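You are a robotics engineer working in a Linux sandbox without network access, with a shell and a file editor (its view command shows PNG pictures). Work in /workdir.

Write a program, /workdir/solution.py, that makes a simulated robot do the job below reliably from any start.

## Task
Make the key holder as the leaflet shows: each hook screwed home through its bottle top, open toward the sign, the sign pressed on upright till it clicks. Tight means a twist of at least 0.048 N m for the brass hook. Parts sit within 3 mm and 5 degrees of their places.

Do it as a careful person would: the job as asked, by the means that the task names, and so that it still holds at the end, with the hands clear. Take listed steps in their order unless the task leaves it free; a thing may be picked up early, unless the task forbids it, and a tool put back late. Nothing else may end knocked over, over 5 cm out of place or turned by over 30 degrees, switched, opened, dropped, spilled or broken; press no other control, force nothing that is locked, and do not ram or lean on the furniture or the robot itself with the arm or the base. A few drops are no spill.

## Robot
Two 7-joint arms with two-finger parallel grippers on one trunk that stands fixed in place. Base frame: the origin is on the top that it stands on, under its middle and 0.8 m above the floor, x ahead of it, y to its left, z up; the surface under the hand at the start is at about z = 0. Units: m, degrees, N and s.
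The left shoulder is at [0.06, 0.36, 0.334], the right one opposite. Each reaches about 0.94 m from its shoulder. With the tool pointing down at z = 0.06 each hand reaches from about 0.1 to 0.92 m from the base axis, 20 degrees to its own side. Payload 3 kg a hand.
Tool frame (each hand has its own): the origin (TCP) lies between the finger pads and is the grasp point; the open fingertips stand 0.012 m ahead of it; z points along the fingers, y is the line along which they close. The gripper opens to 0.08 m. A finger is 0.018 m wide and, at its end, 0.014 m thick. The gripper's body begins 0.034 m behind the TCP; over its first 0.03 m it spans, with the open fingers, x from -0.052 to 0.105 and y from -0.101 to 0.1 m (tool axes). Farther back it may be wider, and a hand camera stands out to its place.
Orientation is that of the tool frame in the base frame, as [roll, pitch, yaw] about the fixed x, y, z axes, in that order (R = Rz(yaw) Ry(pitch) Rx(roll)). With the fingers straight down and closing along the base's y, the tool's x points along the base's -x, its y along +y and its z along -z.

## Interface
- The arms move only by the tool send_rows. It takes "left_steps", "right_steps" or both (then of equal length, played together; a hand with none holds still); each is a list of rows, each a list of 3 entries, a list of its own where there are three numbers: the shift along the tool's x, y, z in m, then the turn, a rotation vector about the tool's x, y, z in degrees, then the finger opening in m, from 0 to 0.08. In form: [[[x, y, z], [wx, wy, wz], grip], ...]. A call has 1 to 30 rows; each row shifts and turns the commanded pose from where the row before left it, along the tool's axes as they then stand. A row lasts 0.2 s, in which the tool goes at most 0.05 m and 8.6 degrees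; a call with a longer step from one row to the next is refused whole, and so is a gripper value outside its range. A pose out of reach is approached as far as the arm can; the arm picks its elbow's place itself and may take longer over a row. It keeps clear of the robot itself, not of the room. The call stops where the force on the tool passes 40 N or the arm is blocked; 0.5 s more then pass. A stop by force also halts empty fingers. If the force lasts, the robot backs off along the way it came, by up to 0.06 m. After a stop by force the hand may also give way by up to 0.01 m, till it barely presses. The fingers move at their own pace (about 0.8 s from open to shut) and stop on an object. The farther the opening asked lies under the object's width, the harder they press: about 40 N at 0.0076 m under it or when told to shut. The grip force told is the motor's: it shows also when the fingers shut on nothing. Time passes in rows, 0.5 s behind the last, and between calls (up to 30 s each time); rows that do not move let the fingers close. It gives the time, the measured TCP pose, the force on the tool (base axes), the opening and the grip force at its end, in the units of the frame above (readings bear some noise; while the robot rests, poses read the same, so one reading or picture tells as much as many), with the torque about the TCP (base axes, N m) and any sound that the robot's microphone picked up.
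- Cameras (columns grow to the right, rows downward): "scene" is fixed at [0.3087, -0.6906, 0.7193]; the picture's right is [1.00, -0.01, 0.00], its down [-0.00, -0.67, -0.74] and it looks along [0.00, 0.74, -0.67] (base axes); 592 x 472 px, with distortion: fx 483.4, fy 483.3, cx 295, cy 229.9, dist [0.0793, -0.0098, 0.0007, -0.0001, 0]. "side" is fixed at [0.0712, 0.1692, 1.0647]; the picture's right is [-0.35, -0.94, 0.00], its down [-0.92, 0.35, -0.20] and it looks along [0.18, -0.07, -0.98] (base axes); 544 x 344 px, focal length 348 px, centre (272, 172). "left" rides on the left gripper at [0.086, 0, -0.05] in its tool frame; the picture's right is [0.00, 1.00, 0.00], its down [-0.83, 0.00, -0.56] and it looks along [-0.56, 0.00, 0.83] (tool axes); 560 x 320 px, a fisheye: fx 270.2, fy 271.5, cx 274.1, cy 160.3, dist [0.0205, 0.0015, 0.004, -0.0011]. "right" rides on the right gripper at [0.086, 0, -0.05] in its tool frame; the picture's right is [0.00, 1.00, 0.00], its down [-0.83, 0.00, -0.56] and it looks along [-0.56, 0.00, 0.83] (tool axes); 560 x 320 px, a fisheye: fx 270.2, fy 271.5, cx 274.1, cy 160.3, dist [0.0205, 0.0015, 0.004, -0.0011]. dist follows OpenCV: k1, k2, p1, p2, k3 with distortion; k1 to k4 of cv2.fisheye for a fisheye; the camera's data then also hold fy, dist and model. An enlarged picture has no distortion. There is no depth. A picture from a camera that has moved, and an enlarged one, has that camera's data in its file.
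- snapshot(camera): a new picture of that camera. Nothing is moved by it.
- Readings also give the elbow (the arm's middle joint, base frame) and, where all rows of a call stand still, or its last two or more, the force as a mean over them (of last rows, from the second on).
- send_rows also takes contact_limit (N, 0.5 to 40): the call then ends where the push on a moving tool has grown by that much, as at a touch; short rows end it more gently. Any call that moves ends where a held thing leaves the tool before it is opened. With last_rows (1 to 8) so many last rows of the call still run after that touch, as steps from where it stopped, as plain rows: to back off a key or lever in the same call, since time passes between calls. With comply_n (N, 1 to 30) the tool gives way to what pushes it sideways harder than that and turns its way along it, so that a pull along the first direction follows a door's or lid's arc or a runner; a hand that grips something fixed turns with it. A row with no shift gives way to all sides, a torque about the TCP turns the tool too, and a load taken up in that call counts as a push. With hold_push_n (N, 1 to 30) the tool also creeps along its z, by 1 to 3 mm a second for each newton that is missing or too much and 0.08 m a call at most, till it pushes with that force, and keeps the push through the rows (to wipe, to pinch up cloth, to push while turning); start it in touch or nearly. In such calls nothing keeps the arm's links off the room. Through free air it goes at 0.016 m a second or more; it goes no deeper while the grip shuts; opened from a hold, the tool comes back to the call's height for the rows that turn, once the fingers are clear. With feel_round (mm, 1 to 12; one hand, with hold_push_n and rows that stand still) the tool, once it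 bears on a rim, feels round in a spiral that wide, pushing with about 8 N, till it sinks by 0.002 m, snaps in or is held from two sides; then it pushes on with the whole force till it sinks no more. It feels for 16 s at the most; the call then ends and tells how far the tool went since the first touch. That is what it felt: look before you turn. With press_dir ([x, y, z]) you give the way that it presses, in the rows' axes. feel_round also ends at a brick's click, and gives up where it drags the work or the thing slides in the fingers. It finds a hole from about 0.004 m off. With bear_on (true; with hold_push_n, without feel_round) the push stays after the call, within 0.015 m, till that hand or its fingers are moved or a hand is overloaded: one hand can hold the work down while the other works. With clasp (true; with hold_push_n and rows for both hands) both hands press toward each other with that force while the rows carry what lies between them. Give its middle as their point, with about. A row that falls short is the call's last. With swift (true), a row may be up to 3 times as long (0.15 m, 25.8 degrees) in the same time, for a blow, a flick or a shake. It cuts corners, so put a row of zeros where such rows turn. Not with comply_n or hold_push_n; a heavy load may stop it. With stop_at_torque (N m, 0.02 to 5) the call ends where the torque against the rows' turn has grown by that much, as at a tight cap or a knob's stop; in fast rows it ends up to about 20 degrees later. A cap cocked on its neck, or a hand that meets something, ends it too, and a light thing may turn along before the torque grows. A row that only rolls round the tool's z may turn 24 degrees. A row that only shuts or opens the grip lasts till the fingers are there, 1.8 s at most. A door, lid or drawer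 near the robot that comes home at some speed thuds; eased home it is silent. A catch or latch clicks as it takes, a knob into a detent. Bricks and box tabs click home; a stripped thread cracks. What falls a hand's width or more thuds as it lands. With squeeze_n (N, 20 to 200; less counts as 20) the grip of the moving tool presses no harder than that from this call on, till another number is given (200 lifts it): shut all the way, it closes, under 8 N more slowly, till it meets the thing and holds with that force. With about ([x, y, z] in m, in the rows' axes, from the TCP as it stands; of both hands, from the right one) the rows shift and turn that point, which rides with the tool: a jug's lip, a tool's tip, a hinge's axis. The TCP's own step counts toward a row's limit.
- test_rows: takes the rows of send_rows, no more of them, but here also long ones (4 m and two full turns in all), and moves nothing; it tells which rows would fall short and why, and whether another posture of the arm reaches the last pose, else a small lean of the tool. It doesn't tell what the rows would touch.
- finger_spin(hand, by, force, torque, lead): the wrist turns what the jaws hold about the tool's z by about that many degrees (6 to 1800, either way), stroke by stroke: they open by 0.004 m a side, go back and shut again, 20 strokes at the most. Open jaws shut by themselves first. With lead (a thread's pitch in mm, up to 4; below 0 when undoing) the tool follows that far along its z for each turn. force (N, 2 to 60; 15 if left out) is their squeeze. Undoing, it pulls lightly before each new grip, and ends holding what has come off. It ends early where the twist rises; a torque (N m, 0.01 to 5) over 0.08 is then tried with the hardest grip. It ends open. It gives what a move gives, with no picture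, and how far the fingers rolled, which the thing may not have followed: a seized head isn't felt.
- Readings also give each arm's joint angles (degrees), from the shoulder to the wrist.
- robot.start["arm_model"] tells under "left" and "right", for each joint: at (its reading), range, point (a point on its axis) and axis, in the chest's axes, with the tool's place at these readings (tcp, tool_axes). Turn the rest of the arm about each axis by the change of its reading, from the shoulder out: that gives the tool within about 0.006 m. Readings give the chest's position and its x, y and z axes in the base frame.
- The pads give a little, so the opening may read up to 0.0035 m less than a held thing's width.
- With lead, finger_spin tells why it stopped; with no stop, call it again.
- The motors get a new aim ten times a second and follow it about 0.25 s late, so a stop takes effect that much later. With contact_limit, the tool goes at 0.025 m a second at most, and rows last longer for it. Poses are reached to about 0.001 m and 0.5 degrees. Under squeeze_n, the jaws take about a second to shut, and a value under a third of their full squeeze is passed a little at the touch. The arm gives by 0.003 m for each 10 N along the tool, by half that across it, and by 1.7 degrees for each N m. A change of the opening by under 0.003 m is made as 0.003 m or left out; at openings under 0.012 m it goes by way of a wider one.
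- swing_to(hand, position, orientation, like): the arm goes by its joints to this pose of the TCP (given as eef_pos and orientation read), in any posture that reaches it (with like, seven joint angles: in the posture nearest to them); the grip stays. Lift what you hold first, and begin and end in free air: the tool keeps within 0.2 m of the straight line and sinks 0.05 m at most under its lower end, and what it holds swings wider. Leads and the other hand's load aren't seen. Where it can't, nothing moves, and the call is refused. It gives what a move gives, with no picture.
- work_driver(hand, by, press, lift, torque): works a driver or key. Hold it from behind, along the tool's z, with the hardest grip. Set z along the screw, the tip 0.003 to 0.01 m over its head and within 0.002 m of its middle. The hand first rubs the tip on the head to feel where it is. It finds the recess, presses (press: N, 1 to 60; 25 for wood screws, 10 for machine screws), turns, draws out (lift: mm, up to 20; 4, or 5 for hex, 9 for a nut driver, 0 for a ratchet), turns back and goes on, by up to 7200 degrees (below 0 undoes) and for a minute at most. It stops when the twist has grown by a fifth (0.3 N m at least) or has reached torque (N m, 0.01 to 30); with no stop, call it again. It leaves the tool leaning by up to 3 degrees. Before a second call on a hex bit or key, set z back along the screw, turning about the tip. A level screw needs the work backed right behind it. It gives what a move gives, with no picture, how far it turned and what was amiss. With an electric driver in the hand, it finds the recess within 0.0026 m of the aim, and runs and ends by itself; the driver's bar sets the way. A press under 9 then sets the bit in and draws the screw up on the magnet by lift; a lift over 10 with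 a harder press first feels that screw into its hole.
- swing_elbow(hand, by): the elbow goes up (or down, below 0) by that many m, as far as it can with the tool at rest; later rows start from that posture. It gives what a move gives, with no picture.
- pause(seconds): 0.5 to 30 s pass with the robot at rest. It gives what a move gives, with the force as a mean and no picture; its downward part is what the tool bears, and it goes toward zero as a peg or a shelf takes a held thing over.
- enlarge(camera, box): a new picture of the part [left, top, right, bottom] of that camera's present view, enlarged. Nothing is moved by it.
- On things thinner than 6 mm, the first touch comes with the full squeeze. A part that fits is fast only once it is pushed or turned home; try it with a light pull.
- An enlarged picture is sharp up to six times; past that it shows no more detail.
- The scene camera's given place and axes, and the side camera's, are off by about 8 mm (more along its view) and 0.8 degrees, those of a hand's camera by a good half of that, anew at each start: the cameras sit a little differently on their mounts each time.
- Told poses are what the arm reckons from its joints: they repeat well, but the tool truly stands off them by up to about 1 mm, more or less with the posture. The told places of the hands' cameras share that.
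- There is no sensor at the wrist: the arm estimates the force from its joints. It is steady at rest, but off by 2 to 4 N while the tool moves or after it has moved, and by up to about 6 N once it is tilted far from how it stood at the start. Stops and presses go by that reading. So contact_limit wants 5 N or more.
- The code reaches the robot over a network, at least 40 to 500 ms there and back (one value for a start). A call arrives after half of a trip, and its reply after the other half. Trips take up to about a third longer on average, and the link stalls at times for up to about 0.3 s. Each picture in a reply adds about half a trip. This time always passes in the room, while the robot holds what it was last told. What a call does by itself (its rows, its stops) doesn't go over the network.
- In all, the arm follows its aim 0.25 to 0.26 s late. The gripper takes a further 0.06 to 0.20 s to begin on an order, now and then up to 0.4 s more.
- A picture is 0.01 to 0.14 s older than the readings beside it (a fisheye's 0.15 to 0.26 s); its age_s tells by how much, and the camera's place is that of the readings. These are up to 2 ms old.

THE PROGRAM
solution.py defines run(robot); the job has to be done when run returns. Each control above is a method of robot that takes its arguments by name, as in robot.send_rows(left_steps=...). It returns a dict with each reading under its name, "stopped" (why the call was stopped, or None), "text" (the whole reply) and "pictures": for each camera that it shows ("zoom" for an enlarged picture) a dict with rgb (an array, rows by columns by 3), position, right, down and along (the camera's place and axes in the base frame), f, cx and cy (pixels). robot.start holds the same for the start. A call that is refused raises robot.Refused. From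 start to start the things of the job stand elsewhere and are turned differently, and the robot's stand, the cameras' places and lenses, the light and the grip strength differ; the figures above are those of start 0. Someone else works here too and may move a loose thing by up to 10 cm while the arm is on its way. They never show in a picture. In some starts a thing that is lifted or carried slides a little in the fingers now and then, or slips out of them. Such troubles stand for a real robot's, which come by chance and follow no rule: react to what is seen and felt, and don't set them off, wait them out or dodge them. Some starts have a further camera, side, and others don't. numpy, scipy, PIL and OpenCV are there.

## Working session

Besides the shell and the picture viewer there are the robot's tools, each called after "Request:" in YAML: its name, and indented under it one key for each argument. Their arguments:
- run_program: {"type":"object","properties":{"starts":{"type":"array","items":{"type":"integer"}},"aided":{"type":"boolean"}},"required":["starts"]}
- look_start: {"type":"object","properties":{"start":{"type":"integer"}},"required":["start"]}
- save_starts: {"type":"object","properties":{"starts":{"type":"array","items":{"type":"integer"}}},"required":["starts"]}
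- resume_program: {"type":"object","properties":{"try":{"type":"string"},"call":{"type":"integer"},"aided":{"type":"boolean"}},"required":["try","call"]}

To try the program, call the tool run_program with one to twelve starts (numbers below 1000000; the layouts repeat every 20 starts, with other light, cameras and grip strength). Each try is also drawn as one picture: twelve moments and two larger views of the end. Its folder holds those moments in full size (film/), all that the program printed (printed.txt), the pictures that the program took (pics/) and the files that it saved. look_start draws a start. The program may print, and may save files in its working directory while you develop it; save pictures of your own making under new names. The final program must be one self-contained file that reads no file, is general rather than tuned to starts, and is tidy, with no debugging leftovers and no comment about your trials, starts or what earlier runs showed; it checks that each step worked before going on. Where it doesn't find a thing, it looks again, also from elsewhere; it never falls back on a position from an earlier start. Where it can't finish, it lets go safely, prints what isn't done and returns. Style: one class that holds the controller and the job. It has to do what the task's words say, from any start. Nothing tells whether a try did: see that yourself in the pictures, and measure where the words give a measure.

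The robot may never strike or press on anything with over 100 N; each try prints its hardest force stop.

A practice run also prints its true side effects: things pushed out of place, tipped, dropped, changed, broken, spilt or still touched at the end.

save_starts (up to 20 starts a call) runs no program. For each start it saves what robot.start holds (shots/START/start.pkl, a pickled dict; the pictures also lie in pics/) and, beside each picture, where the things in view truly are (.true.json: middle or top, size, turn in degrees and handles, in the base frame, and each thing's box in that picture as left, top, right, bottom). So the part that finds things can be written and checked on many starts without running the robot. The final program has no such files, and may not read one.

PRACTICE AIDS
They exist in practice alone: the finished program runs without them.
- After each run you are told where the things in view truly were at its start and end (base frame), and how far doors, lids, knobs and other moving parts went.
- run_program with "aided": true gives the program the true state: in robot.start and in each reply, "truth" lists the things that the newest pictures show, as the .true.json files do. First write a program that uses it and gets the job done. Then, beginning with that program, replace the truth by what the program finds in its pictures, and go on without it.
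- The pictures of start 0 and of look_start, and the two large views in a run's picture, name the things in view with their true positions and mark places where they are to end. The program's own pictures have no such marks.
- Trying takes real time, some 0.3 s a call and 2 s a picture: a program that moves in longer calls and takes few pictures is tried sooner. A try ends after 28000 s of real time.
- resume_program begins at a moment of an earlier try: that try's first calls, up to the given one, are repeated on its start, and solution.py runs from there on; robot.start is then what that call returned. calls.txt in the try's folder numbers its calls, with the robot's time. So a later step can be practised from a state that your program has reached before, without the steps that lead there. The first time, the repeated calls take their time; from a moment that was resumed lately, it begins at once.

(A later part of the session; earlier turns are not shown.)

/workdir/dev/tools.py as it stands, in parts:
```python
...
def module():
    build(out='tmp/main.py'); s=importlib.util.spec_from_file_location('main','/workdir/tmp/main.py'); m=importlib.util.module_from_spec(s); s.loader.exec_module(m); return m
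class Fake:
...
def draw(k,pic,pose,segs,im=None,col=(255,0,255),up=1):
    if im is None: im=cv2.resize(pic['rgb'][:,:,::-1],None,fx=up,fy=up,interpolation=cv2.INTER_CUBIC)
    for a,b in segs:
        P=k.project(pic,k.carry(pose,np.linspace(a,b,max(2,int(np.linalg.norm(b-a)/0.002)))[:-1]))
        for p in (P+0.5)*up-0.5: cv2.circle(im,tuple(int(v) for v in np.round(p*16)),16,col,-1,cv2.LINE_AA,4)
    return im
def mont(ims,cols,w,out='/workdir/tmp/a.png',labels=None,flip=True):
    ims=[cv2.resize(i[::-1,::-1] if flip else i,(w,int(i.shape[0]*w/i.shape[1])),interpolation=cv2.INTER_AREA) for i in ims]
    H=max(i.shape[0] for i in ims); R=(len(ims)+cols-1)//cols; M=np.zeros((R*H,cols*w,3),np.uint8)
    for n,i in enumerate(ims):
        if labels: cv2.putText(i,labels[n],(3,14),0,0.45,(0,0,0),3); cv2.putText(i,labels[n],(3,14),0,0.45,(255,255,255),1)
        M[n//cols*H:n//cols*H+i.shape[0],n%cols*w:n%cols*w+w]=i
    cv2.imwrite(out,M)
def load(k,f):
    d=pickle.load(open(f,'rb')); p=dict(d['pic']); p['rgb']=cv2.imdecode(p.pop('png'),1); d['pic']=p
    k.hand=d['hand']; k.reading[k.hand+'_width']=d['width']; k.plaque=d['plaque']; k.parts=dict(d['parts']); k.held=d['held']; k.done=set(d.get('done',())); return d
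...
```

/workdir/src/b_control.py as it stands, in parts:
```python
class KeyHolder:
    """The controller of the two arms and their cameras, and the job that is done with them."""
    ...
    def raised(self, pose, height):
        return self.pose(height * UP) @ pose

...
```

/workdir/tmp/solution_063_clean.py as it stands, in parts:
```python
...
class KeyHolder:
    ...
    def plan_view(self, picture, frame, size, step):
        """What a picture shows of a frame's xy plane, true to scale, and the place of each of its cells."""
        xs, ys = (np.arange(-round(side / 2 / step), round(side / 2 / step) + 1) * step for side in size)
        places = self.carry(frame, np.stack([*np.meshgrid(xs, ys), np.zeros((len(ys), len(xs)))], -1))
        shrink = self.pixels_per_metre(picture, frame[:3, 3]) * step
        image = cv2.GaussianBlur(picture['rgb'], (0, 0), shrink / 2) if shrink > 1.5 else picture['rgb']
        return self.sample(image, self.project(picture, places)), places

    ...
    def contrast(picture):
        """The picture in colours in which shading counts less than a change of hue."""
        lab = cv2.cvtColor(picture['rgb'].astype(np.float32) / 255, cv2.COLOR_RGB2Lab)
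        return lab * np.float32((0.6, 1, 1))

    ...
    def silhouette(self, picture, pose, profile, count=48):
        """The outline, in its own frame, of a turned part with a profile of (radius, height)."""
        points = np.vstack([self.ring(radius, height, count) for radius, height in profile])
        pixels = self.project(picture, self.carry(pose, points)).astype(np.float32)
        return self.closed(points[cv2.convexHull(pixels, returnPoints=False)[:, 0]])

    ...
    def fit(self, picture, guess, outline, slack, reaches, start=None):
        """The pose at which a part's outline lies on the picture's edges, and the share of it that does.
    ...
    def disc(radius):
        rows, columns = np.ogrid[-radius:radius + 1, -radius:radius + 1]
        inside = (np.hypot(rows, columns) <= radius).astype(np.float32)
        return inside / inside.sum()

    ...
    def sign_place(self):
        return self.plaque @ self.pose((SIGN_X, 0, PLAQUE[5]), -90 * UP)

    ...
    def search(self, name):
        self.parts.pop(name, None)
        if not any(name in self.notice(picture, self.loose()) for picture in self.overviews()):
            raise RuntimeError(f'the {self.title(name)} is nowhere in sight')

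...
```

```bash
cd /workdir; for d in runs/063_*; do echo $d $(grep "^\[[0-9]*\] == [sm]" $d/log.txt | awk '{print $4}' | uniq -c | tr -s ' \n' ' ') "| slides" $(grep -c "slide free" $d/log.txt) "refused" $(grep -o "refused [0-9]*" $d/log.txt | awk '{s+=$2} END{print s}'); done; grep -h "straightened" runs/063_*/log.txt | python3 -c "
import sys,re,numpy as np
R=[]
for l in sys.stdin:
    a=re.findall(r'\[([-\d., ]+)\]',l); b=np.array(eval('['+a[1]+']')); c=np.array(eval('['+a[2]+']')); R.append((abs(b[2]),abs(c[2]),float(re.search(r'([\d.]+) s ',l)[1])))
R=np.array(R); print(len(R),np.sort(R[:,0])[-20:], R[:,1].max(), R[:,2].max())"; tail -32 runs/063_start228/log.txt | cut -c1-200; echo; grep -v " C at\|seat \[" runs/063_start252/log.txt | cut -c1-200 | sed -n 10,100p
```

```text
runs/063_start220 1 call 1 red 1 orange 2 yellow 1 green 1 blue 1 sign | slides 0 refused
runs/063_start228 1 call 1 red 1 orange 1 yellow 2 green 2 blue 2 sign | slides 0 refused 29
runs/063_start230 1 call 1 red 2 orange 1 yellow 2 green 2 blue 1 sign | slides 0 refused 2
runs/063_start231 1 call 1 red 1 orange 2 yellow 1 green 1 blue 2 sign | slides 4 refused 3
runs/063_start232 1 call 1 red 2 orange 1 yellow 1 green 1 blue 2 sign | slides 0 refused 15
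runs/063_start236 1 call 1 red 1 orange 1 yellow 2 green 1 blue 1 sign | slides 0 refused 2
runs/063_start237 1 call 1 red 1 orange 1 yellow 2 green 2 blue 2 sign | slides 0 refused
runs/063_start238 1 call 2 red 2 orange 1 yellow 1 green 2 blue 1 sign | slides 0 refused 4
runs/063_start239 1 call 2 red 1 orange 2 yellow 2 green 1 blue 1 sign | slides 0 refused 4
runs/063_start248 1 call 1 red 1 orange 1 yellow 1 green 2 blue 2 sign | slides 0 refused 34
runs/063_start252 1 call 1 red 3 orange 1 yellow 1 green 1 blue 2 sign | slides 0 refused 42
runs/063_start257 1 call 1 red 2 orange 1 yellow 2 green 2 blue 2 sign | slides 0 refused
77 [ 34.   34.   35.2  36.   48.   50.6  51.4  52.  118.7 118.9 119.  119.3
 119.4 120.8 121.4 122.4 122.9 123.3 123.4 141.1] 2.4 5.4
[359]     l 7 C at [ 335.7 -333.3   25.7] off [-0.3 -0.5 -0.3] F [0.2, -1.3, 0.8] w 0.0382 Tz 0.09 hd -60.3 stops so far: 1, the hardest at 49 N
[360]    shut w 0.0294
[361]  picked sign left tilt 0 lean 0 heading -60 w 0.0294
[367]  #43 sign held [269.4 -91.8  83.1] tilt 0.4 yaw -89.3 share 0.97
[367]  #44 pegs (([ 0.5, -0.7,  0.4]), (-90.2))
[375]     l 12 C at [ 327.8 -128.    45. ] off [ 0.4 -0.5  1.8] F [-0.9, -0.8, 0.7] w 0.0294 Tz 0.03 hd 89.3 stops so far: 1, the hardest at 49 N STOP 12 (left
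[378]  #46 sign  [328.  -91.1  34.6] tilt 0.4 yaw -90.0 share 0.94
[384]    shut w 0.0
[389]     l 8 C at [327.9 -91.2  54.5] off [ 0.9 -0.8  5.4] F [0.4, -1.5, 0.3] w 0.0 Tz 0.09 hd 179.9 stops so far: 1, the hardest at 49 N STOP 8 (left
[390]     l 2 {'contact_limit': 40} at [327.5 -90.7  54.3] off [-0.4  0.5  0.8] F [0.3, -2.2, 2.4] w 0.0 Tz 0.08 hd 179.9 stops so far: 1, the hardest at 49 N
[391]     l 2 {'contact_limit': 40} at [327.7 -90.8  54.3] off [-0.2  0.4  1.8] F [-0.1, -1.0, 5.1] w 0.0 Tz 0.06 hd 179.9 stops so far: 1, the hardest at 49 N
[392]     l 2 {'contact_limit': 40} at [327.5 -91.1  54.4] off [-0.4  0.1  2.9] F [0.8, -0.2, 7.3] w 0.0 Tz 0.06 hd 180.0 stops so far: 1, the hardest at 49 N
[394]     l 2 {'contact_limit': 40} at [327.6 -91.1  54.4] off [-0.3  0.1  3.9] F [-0.4, -1.4, 9.3] w 0.0 Tz 0.06 hd 179.9 stops so far: 1, the hardest at 49 N
[395]     l 2 {'contact_limit': 40} at [327.6 -91.1  54.4] off [-0.3  0.1  4.9] F [0.7, 0.0, 11.5] w 0.0 Tz 0.08 hd 180.0 stops so far: 1, the hardest at 49 N
[396]     l 2 {'contact_limit': 40} at [327.7 -91.1  54.3] off [-0.2  0.1  5.8] F [-1.4, 0.6, 14.3] w 0.0 Tz 0.02 hd 179.8 stops so far: 1, the hardest at 49 N
[397]     l 2 {'contact_limit': 40} at [327.7 -91.1  54.3] off [-0.2  0.1  6.8] F [-0.5, 1.9, 16.4] w 0.0 Tz -0.01 hd -179.7 stops so far: 1, the hardest at 49 N
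[398]     l 2 {'contact_limit': 40} at [327.7 -91.2  54.1] off [-0.2  0.   7.6] F [-1.1, 2.6, 18.7] w 0.0 Tz 0.01 hd -179.7 stops so far: 1, the hardest at 49 N
[399]     l 2 {'contact_limit': 40} at [327.8 -91.1  53.1] off [-0.1  0.1  7.6] F [-1.4, 4.5, 19.4] w 0.0 Tz 0.0 hd -179.7 heard: snap stops so far: 1, the hardest at 49 N
[401] == -> True
[401] == fix_hook red hook call 265
[402] == -> True
[402] == fix_hook orange hook call 266
[402] == -> True
[402] == fix_hook yellow hook call 266
[402] == -> True
[402] == fix_hook green hook call 266
[402] == -> True
[402] == fix_hook blue hook call 266
[402] == -> True
[402] == park call 266
[409]  straightened left [5.0, -25.9, -34.0, 133.4, -15.1, 69.2, -20.5] -> [-33.4, -21.2, -0.1, 133.9, 0.0, 67.2, -33.2] 2.0 s None 0.038
[409] == -> True

[51]   noticed yellow [422.8 303.2  14.8] tilt 0.0
[51] cal right [-2.  -4.3  3.7] [-0.21  0.14 -0.02] plaque [295.6  10.   -0.2] 0.01
[51] == -> True
[51] == seat_top red call 27
[61]  straightened right [-44.6, -20.8, 10.5, 132.8, 4.1, 67.5, -36.6] -> [-34.2, -20.4, 1.2, 132.9, 0.5, 67.4, -33.6] 1.3 s None 0.08
[70]  #4 top red  [177.6 153.4  11.8] tilt 29.3 share 0.90 
[82]  picked red right tilt 30 lean 1 heading 0 w 0.029
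[86]  #5 top red held [272.8 158.9  66.3] tilt 1.9 share 1.00 slid [-0.9 -0.8 -0.2]
[95]  #8 top red  [273.8 159.5  29.1] tilt 0.3 share 0.91 
[95] == -> True
[95] == seat_top orange call 51
[104]  straightened right [-19.7, -21.3, -12.0, 133.3, -4.7, 67.5, -28.9] -> [-32.8, -20.8, -0.2, 133.4, -0.1, 67.3, -32.8] 1.3 s None 0.038
[104]   refused 3 of 11 ['r [0.173 0.313 0.023] t30 [  0.63 290.61]', 'r [0.172 0.313 0.023] t31 [  0.59 281.74]'] 
[108]  #10 top orange  [179.3 316.9  12.6] tilt 33.8 share 0.90 
[113]   refused 5 of 5 ['l [0.179 0.315 0.024] t51 [  0.25 185.08]', 'r [0.175 0.317 0.024] t30 [  0.64 290.62]'] FAILED
[137]   refused 2 of 405 ['l [0.178 0.315 0.025] t49 [  0.25 189.13]', 'l [0.178 0.315 0.025] t47 [  0.24 189.25]'] 
[141]  #12 top orange  [179.6 316.9  12.4] tilt 33.7 share 0.87 
[147]   refused 5 of 5 ['l [0.179 0.315 0.024] t51 [  0.25 185.05]', 'r [0.175 0.317 0.024] t30 [  0.64 290.64]'] FAILED
[169]   refused 3 of 402 ['r [0.178 0.315 0.025] t49 [  0.59 110.03]', 'l [0.178 0.315 0.025] t49 [  0.25 189.1 ]'] 
[174]  #14 top orange  [179.4 316.6  12.5] tilt 33.8 share 0.86 
[179]   refused 5 of 5 ['l [0.179 0.315 0.024] t51 [  0.25 185.11]', 'r [0.175 0.317 0.024] t30 [  0.63 290.64]'] FAILED
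[202]   refused 2 of 404 ['r [0.178 0.315 0.025] t49 [  0.59 110.03]', 'l [0.178 0.315 0.025] t49 [  0.25 189.17]'] 
[206]  #16 top orange  [179.6 316.7  12.6] tilt 33.8 share 0.88 
[212]   refused 5 of 5 ['l [0.179 0.315 0.024] t51 [  0.25 185.08]', 'r [0.175 0.317 0.024] t30 [  0.64 290.64]'] FAILED
[236]   refused 1 of 413 ['r [0.175 0.317 0.024] t31 [  0.67 295.37]'] 
[248]  picked orange left tilt 50 lean 82 heading 167 w 0.029
[248]  put down
[265] == -> False
[265] == seat_top orange call 121
[277]  #18 top orange  [325.5 162.6  33. ] tilt 0.2 share 1.00 
[288]  picked orange right tilt 0 lean 1 heading -150 w 0.0293
[290]  #19 top orange held [273.2  86.1  66.1] tilt 1.0 share 0.95 slid [-0.1  0.8 -0.1]
[300]  #22 top orange  NONE truth None share -1.00 
[300] == -> False
[300] == seat_top orange call 144
[313]  #24 top orange  NONE truth None share 0.46 
[316]  #26 top orange  [273.8  85.5  30.4] tilt 2.5 share 1.00 
[316] == -> True
[316] == seat_top yellow call 153
[322]   noticed yellow [422.  318.7  14.8] tilt 0.0
[322]  #28 top yellow  [423.6 321.1  14.6] tilt 0.5 share 0.91 
[332]  straightened right [-49.2, -21.6, 14.5, 133.2, 5.9, 67.8, -37.8] -> [-33.8, -20.9, 0.7, 133.2, 0.4, 67.6, -33.2] 1.4 s None 0.0597
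[336]  #30 top yellow  [424.2 320.4  14. ] tilt 0.6 share 0.99 
[347]  picked yellow left tilt 0 lean 1 heading 135 w 0.0289
[351]  #31 top yellow held [273.7  10.3  66. ] tilt 0.7 share 0.96 slid [ 0.5  0.8 -0.4]
[361]  #34 top yellow  [273.2  10.1  28.4] tilt 0.1 share 0.98 
[361] == -> True
[361] == seat_top green call 181
[366]  #36 top green  [398.1 242.4  13.9] tilt 0.4 share 0.97 
[376]  picked green left tilt 0 lean 0 heading 135 w 0.0288
[380]  #37 top green held [275.4 -65.4  66.9] tilt 0.9 share 1.00 slid [0.5 0.9 0.2]
[389]  #40 top green  [272.8 -66.4  27.9] tilt 0.1 share 0.98 
[389] == -> True
[389] == seat_top blue call 202
[395]   refused 10 of 83 ['r [0.242 0.326 0.025] t0 [  0.63 254.82]', 'r [0.242 0.326 0.025] t0 [  0.63 284.82]'] 
[406]  #42 top blue  [241.5 330.7  14.8] tilt 0.4 share 1.00 
[412]  #44 top blue  [240.8 329.9  14.7] tilt 0.3 share 0.96 
[423]  picked blue right tilt 0 lean 0 heading -30 w 0.0287
[428]  #45 top blue held [ 272.1 -139.8   65.7] tilt 0.8 share 1.00 slid [-0.5  0.6  0. ]
[438]  #48 top blue  [ 272.3 -139.5   28.2] tilt 0.1 share 0.98 
[438] == -> True
[438] == mount_sign sign call 239
[445]  straightened right [-60.4, -22.9, 24.4, 133.1, 9.8, 68.1, -41.3] -> [-33.4, -20.7, 0.2, 133.3, -0.2, 67.4, -33.0] 1.7 s None 0.0387
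[445]   refused 0 of 0 [] FAILED
[450]  #50 sign  NONE truth None share -1.00
[450]  search sign
[455]   noticed sign [499.9  50.6   6.8] tilt 0.0 yaw 138.0
[455]   refused 0 of 0 [] FAILED
[462]  #53 sign  NONE truth None share -1.00
[462]  search sign
[465]   noticed sign [ 215.8 -459.3    6.8] tilt 0.0 yaw 72.0
[465]   refused 0 of 0 [] FAILED
[473]  #56 sign  NONE truth None share -1.00
[473]  search sign
[482]   noticed sign [ 302.5 -356.5    6.8] tilt 0.0 yaw 0.0
[482]   refused 0 of 0 [] FAILED
[489]  #59 sign  [ 298.6 -349.9   10.9] tilt 22.4 yaw -179.1 share 0.46
[489]   refused 1 of 20 ['l [ 0.261 -0.355  0.023] t6 [ 0.68 75.94]'] 
[502]    shut w 0.0299
[503]  picked sign left tilt 6 lean 16 heading -179 w 0.0298
[503]  put down
[520] == -> False
[520] == mount_sign sign call 274
[532]  straightened left [-140.0, 46.0, 121.4, 130.4, -38.3, 80.4, -1.3] -> [-33.0, -20.1, -0.1, 133.1, 0.3, 67.1, -33.4] 4.9 s None 0.0377
[539]  #61 sign  [ 355.5 -259.8   15. ] tilt 0.5 yaw 0.1 share 0.77
[547]    shut w 0.0294
[548]  picked sign left tilt 1 lean 0 heading -180 w 0.0294
[552]  #62 sign held [270.5  10.2  83.8] tilt 0.3 yaw -89.9 share 0.83
[552]  #63 pegs None
[554]  #64 sign held [258.5   9.8  73.9] tilt 0.5 yaw -90.3 share 0.85
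[554]  #65 pegs None
```

```bash
cd /workdir; n=$(grep -n "stops so far" runs/063_start228/log.txt | head -1 | cut -d: -f1); sed -n "$((n-22)),$((n+14))p" runs/063_start228/log.txt | cut -c1-300; echo; sed -n '/pegs None/,$p' runs/063_start252/log.txt | cut -c1-160 | head -12
```

```text
[81]   seat [ 1.  -0.2  0.7] share 0.92
[86]     r 9 C at [274.2  59.7  41. ] off [0.1 0.  2.7] F [-3.7, 0.0, 7.6] w 0.0294 Tz 0.09 hd -0.1 
[90]  #8 top red  [273.   58.8  28.2] tilt 0.2 share 1.00 
[90] == -> True
[90] == seat_top orange call 50
[100]  #10 top orange  [379.8 106.6  13.9] tilt 0.2 share 0.99 
[108]     r 7 C at [379.9 106.1  25.2] off [ 0.1 -0.5 -0. ] F [-1.1, 1.5, 0.9] w 0.0393 Tz 0.11 hd 149.6 
[111]  picked orange right tilt 0 lean 1 heading 150 w 0.0289
[114]  #11 top orange held [271.6 -15.8  64.7] tilt 0.7 share 1.00 slid [-0.3 -0.3 -0.1]
[114]   seat [-0.1  0.3  0.5] share 1.00
[119]     r 9 C at [273.8 -15.5  39.4] off [ 0.1 -0.1  0.4] F [-2.5, 0.6, 2.0] w 0.0289 Tz 0.07 hd 164.3 STOP 9 (right
[122]  #14 top orange  [273.2 -15.2  28.5] tilt 0.1 share 0.98 
[122] == -> True
[122] == seat_top yellow call 71
[122]   refused 4 of 56 ['r [0.187 0.252 0.025] t0 [  0.55 236.69]', 'r [0.187 0.252 0.025] t0 [  0.55 251.69]'] 
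[135]  #16 top yellow  [189.6 251.2  14.2] tilt 1.0 share 0.96 
[135]   refused 4 of 59 ['r [0.19  0.251 0.026] t0 [  0.55 236.98]', 'r [0.19  0.251 0.026] t0 [  0.55 251.98]'] 
[144]     r 7 C at [189.  251.6  25.2] off [-0.6  0.2 -0.3] F [-1.2, -1.1, 0.8] w 0.0395 Tz 0.1 hd 90.0 
[146]  picked yellow right tilt 15 lean 16 heading 90 w 0.0291
[152]  #17 top yellow held [274.  -89.5  64.8] tilt 0.5 share 0.91 slid [-0.3  0.3 -0.7]
[152]   seat [-0.1  0.4 -0.6] share 0.61
[157]     r 9 C at [273.  -89.2  42.7] off [0.1 0.6 4.5] F [-2.9, 0.2, 1.4] w 0.0289 Tz 0.16 hd -45.0 STOP 8 (right
[159]     r 4 C at [273.  -89.5  41. ] off [0.1 0.3 2.8] F [-1.3, -1.2, 1.9] w 0.0289 Tz 0.14 hd -45.0 stops so far: 1, the hardest at 49 N STOP 4 (right hand): the force on the tool passed its limit at 49 N (the readings are from after the stop); the commanded pose is now the measured one
[162]  #20 top yellow  [273.3 -90.6  29.1] tilt 0.4 share 0.91 
[162] == -> True
[162] == seat_top green call 103
[168]  #22 top green  [214.8 157.8  13.7] tilt 0.5 share 0.97 
[176]     r 7 C at [214.8 157.9  24.7] off [ 0.   0.1 -0.3] F [-1.9, -0.3, 1.7] w 0.0387 Tz 0.16 hd -29.9 stops so far: 1, the hardest at 49 N
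[179]  picked green right tilt 0 lean 1 heading -30 w 0.0286
[184]  #23 top green held [ 272.2 -164.6   67.4] tilt 0.7 share 1.00 slid [ 0.1  0.2 -0. ]
[184]   seat [0.1 0.3 0. ] share 0.79
[185]     r 4  at [ 272.9 -165.3   70.9] off [-0.2 -0.3 22.6] F [-0.4, -0.6, 0.5] w 0.0286 Tz 0.04 hd -59.8 right hand out of reach, approached as far as the arm can: row 1 (row 1: joint 4 at its end (1 is at the shoulder); short by 0.008 m and 0.0 degrees) stops so far: 1, the hardest at 49 N
[185] TROUBLE RuntimeError('a pose was out of reach')
[185] == -> False
[185] == seat_top green call 118
[189]     r 7 {'contact_limit': 10} at [ 308.3 -129.8  105.9] off [ 0.   0.1 -0. ] F [-2.3, -1.4, 0.7] w 0.0286 Tz 0.18 hd -59.7 stops so far: 1, the hardest at 49 N
[189]  -- put_away

[552]  #63 pegs None
[554]  #64 sign held [258.5   9.8  73.9] tilt 0.5 yaw -90.3 share 0.85
[554]  #65 pegs None
[556]  #66 sign held [277.8   9.9  67.6] tilt 0.3 yaw -89.8 share 0.85
[556]  #67 pegs (([-0.6, -0.9, -0.2]), (-89.85))
[564]     l 12 C at [326.6 -29.1  46.3] off [ 0.2 -0.2  1.8] F [-0.2, -0.2, 2.5] w 0.0294 Tz -0.23 hd 90.1 STOP 12 (left
[567]  #69 sign  [327.3   9.2  34.8] tilt 0.5 yaw -90.0 share 0.80
[572]    shut w 0.0
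[577]     l 8 C at [327.9   9.3  54.3] off [ 0.3 -0.7  4.5] F [-0.3, -0.6, 0.0] w 0.0 Tz -0.18 hd -179.8 STOP 8 (left
[578]     l 2 {'contact_limit': 40} at [328.    9.7  54.2] off [0.1 0.4 0.9] F [-1.1, -1.6, 3.0] w 0.0 Tz -0.16 hd -179.8 
[580]     l 2 {'contact_limit': 40} at [327.7   9.6  54.2] off [-0.2  0.3  1.9] F [0.3, -0.2, 5.9] w 0.0 Tz -0.17 hd -179.7 
[581]     l 2 {'contact_limit': 40} at [327.9   9.2  54.1] off [-0.  -0.1  2.8] F [-0.9, 0.1, 9.1] w 0.0 Tz -0.15 hd -179.8 
```

```bash
cd /workdir; cat > tmp/t41.py <<'E'
import sys; sys.path.insert(0,'dev')
from tools import *
m=module(); k=m.KeyHolder(Fake()); ims=[];lab=[]
for f in sys.argv[1:]:
    d=load(k,f); p=d['pic']; out=[]
    guess=k.sign_place(); places=[]; im=p['rgb'][:,:,::-1].copy()
    for side in (1,-1):
        foot = guess @ k.pose((side * m.PEG_Y, 0, 0))
        view, cells = k.plan_view(p, k.raised(foot, 0.004), (0.026, 0.026), 0.25 * m.MM)
        l = k.contrast({'rgb': view})
        brown = cv2.filter2D(l[..., 1] - np.median(l[..., 1]), -1, k.disc(17))[26:-26, 26:-26]
        start = foot.copy(); start[:2, 3] = cells[26:-26, 26:-26].reshape(-1, 3)[brown.argmax(), :2]
        pose, share = k.fit(p, start, lambda pose: k.silhouette(p, pose, m.PEG_PROFILE),(2, 2, 0.05, 0.05, 0.05, 0.01), (1.2, 0.8, 0.5))
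        out.append((round(float(brown.max()),1),round(float(share),2),np.round((pose-foot)[:2,3]*1e3,1))); places.append(pose[:3,3])
        im=draw(k,p,pose,k.silhouette(p,pose,m.PEG_PROFILE),im)
    print(f,out,round(0.08/np.linalg.norm(places[0]-places[1]),3)); ims.append(im); lab.append(f[-13:])
mont(ims,3,520,labels=lab)
E
python3 tmp/t41.py runs/063_start252/d06{3,5,7}_pegs.pkl; grep -c "pegs None" runs/06[23]*/log.txt | grep -v ":0"
```

```text
runs/063_start252/d063_pegs.pkl [(27.8, 0.67, array([-0.3, -0.9])), (27.8, 0.48, array([-0.5, -1. ]))] 1.001
runs/063_start252/d065_pegs.pkl [(26.9, 0.67, array([-0.8, -0.5])), (26.6, 0.47, array([-1.1, -0.8]))] 1.004
runs/063_start252/d067_pegs.pkl [(29.3, 0.64, array([-0.6, -0.7])), (27.7, 0.5, array([-0.8, -0.9]))] 1.002
runs/063_start252/log.txt:2
```

View /workdir/tmp/a.png

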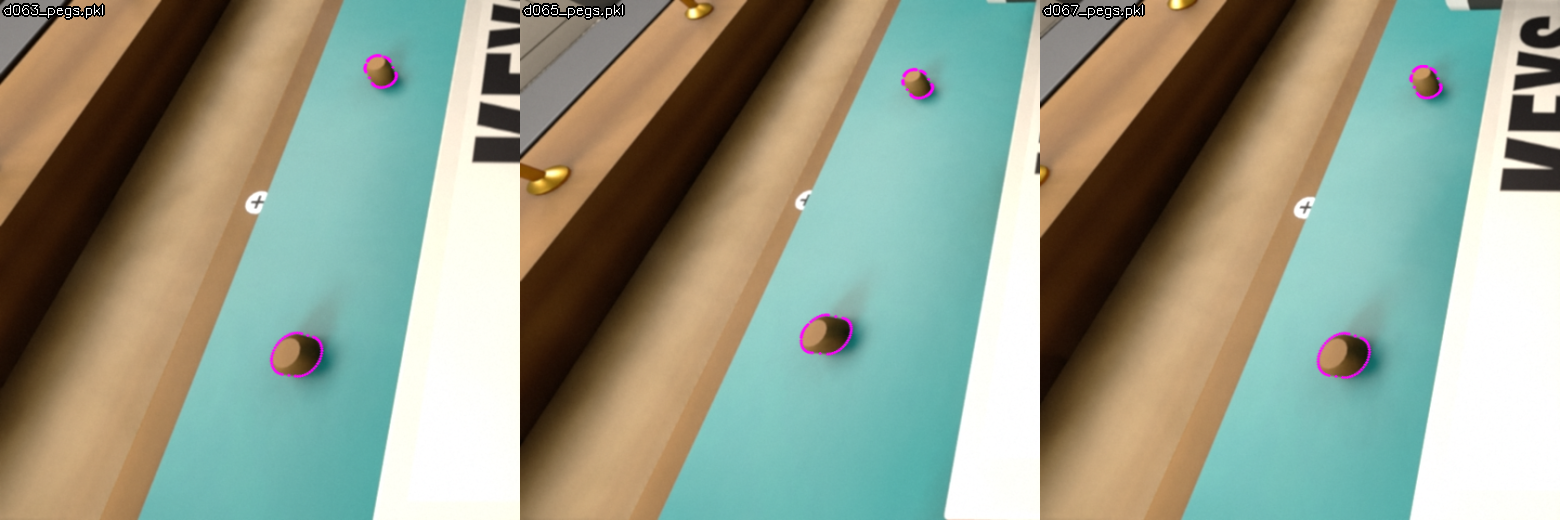

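```bash
cd /workdir && grep -n "share" src/*.py | head -40 && cat tmp/t41.py && ls runs | tail -30
```

```text
src/b_control.py:204:        return [self.pose(shift * share) @ start @ self.pose(turn=turn * share)
src/b_control.py:205:                for share in np.arange(1, count + 1) / count]
src/c_camera.py:120:        shares = np.concatenate([(np.arange(count) + 0.5) / count for count in counts])[:, None]
src/c_camera.py:122:        return first + (last - first) * shares, (last - first) / np.repeat(lengths, counts)[:, None]
src/c_camera.py:160:        """The pose at which a part's outline lies on the picture's edges, and the share of it that does.
src/c_camera.py:231:        pose, share = self.fit(picture, guess, lambda pose: self.top_outline(picture, pose, sunk), slack,
src/c_camera.py:233:        return pose if share > 0.6 else None
src/c_camera.py:258:            pose, share = self.fit(picture, start, lambda pose: self.silhouette(picture, pose, PEG_PROFILE),
src/c_camera.py:260:            if share < 0.5:
src/c_camera.py:307:                fitted, share = self.fit(picture, start, lambda pose: outline, slack, (1.5, 1.2, 1.0, 0.8, 0.6))
src/c_camera.py:308:                if share > best:
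src/c_camera.py:309:                    best, pose = share + 0.03, fitted
src/c_camera.py:339:        pose, share = max((self.fit(picture, guess, outline, slack, (1.0, 0.8, 0.6, 0.45), start) for start in starts),
src/c_camera.py:341:        return pose if share > 0.45 else None
src/e_job.py:131:            room = min(self.room(self.pose(shift * share) @ start, core, obstacles) for share in np.linspace(0.2, 1, 5))
src/e_job.py:155:                slid = [self.pose(shift * share) @ poses[-1] for share in (0.5, 1)]
src/e_job.py:233:            for share in (0, 0.5, 1) if self.tilt_of(now) > 8 else (0,):
src/e_job.py:234:                askew = self.pose(turn=share * self.swing(now[:3, 2]) @ now[:3, :3])
src/e_job.py:241:                        ways.append((cost + onward + share + np.linalg.norm((place - now)[:3, 3])
src/f_hook.py:104:        seat, share = self.fit(picture, guess, lambda pose: near, (1, 1, 0.05, 0.05, 0.05, 0.01), (1.3, 0.9, 0.6, 0.4))
src/f_hook.py:105:        return self.carry(seat if share > 0.7 else top, TOP_HEIGHT * UP)
import sys; sys.path.insert(0,'dev')
from tools import *
m=module(); k=m.KeyHolder(Fake()); ims=[];lab=[]
for f in sys.argv[1:]:
    d=load(k,f); p=d['pic']; out=[]
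    guess=k.sign_place(); places=[]; im=p['rgb'][:,:,::-1].copy()
    for side in (1,-1):
        foot = guess @ k.pose((side * m.PEG_Y, 0, 0))
        view, cells = k.plan_view(p, k.raised(foot, 0.004), (0.026, 0.026), 0.25 * m.MM)
        l = k.contrast({'rgb': view})
        brown = cv2.filter2D(l[..., 1] - np.median(l[..., 1]), -1, k.disc(17))[26:-26, 26:-26]
        start = foot.copy(); start[:2, 3] = cells[26:-26, 26:-26].reshape(-1, 3)[brown.argmax(), :2]
        pose, share = k.fit(p, start, lambda pose: k.silhouette(p, pose, m.PEG_PROFILE),(2, 2, 0.05, 0.05, 0.05, 0.01), (1.2, 0.8, 0.5))
        out.append((round(float(brown.max()),1),round(float(share),2),np.round((pose-foot)[:2,3]*1e3,1))); places.append(pose[:3,3])
        im=draw(k,p,pose,k.silhouette(p,pose,m.PEG_PROFILE),im)
    print(f,out,round(0.08/np.linalg.norm(places[0]-places[1]),3)); ims.append(im); lab.append(f[-13:])
mont(ims,3,520,labels=lab)
057_start196
057_start197
058_start168
059_start168
060_start168
061_start76
062_start168
062_start200
062_start208
062_start210
062_start211
062_start212
062_start213
062_start214
062_start216
062_start217
062_start218
062_start219
063_start220
063_start228
063_start230
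063_start231
063_start232
063_start236
063_start237
063_start238
063_start239
063_start248
063_start252
063_start257
```

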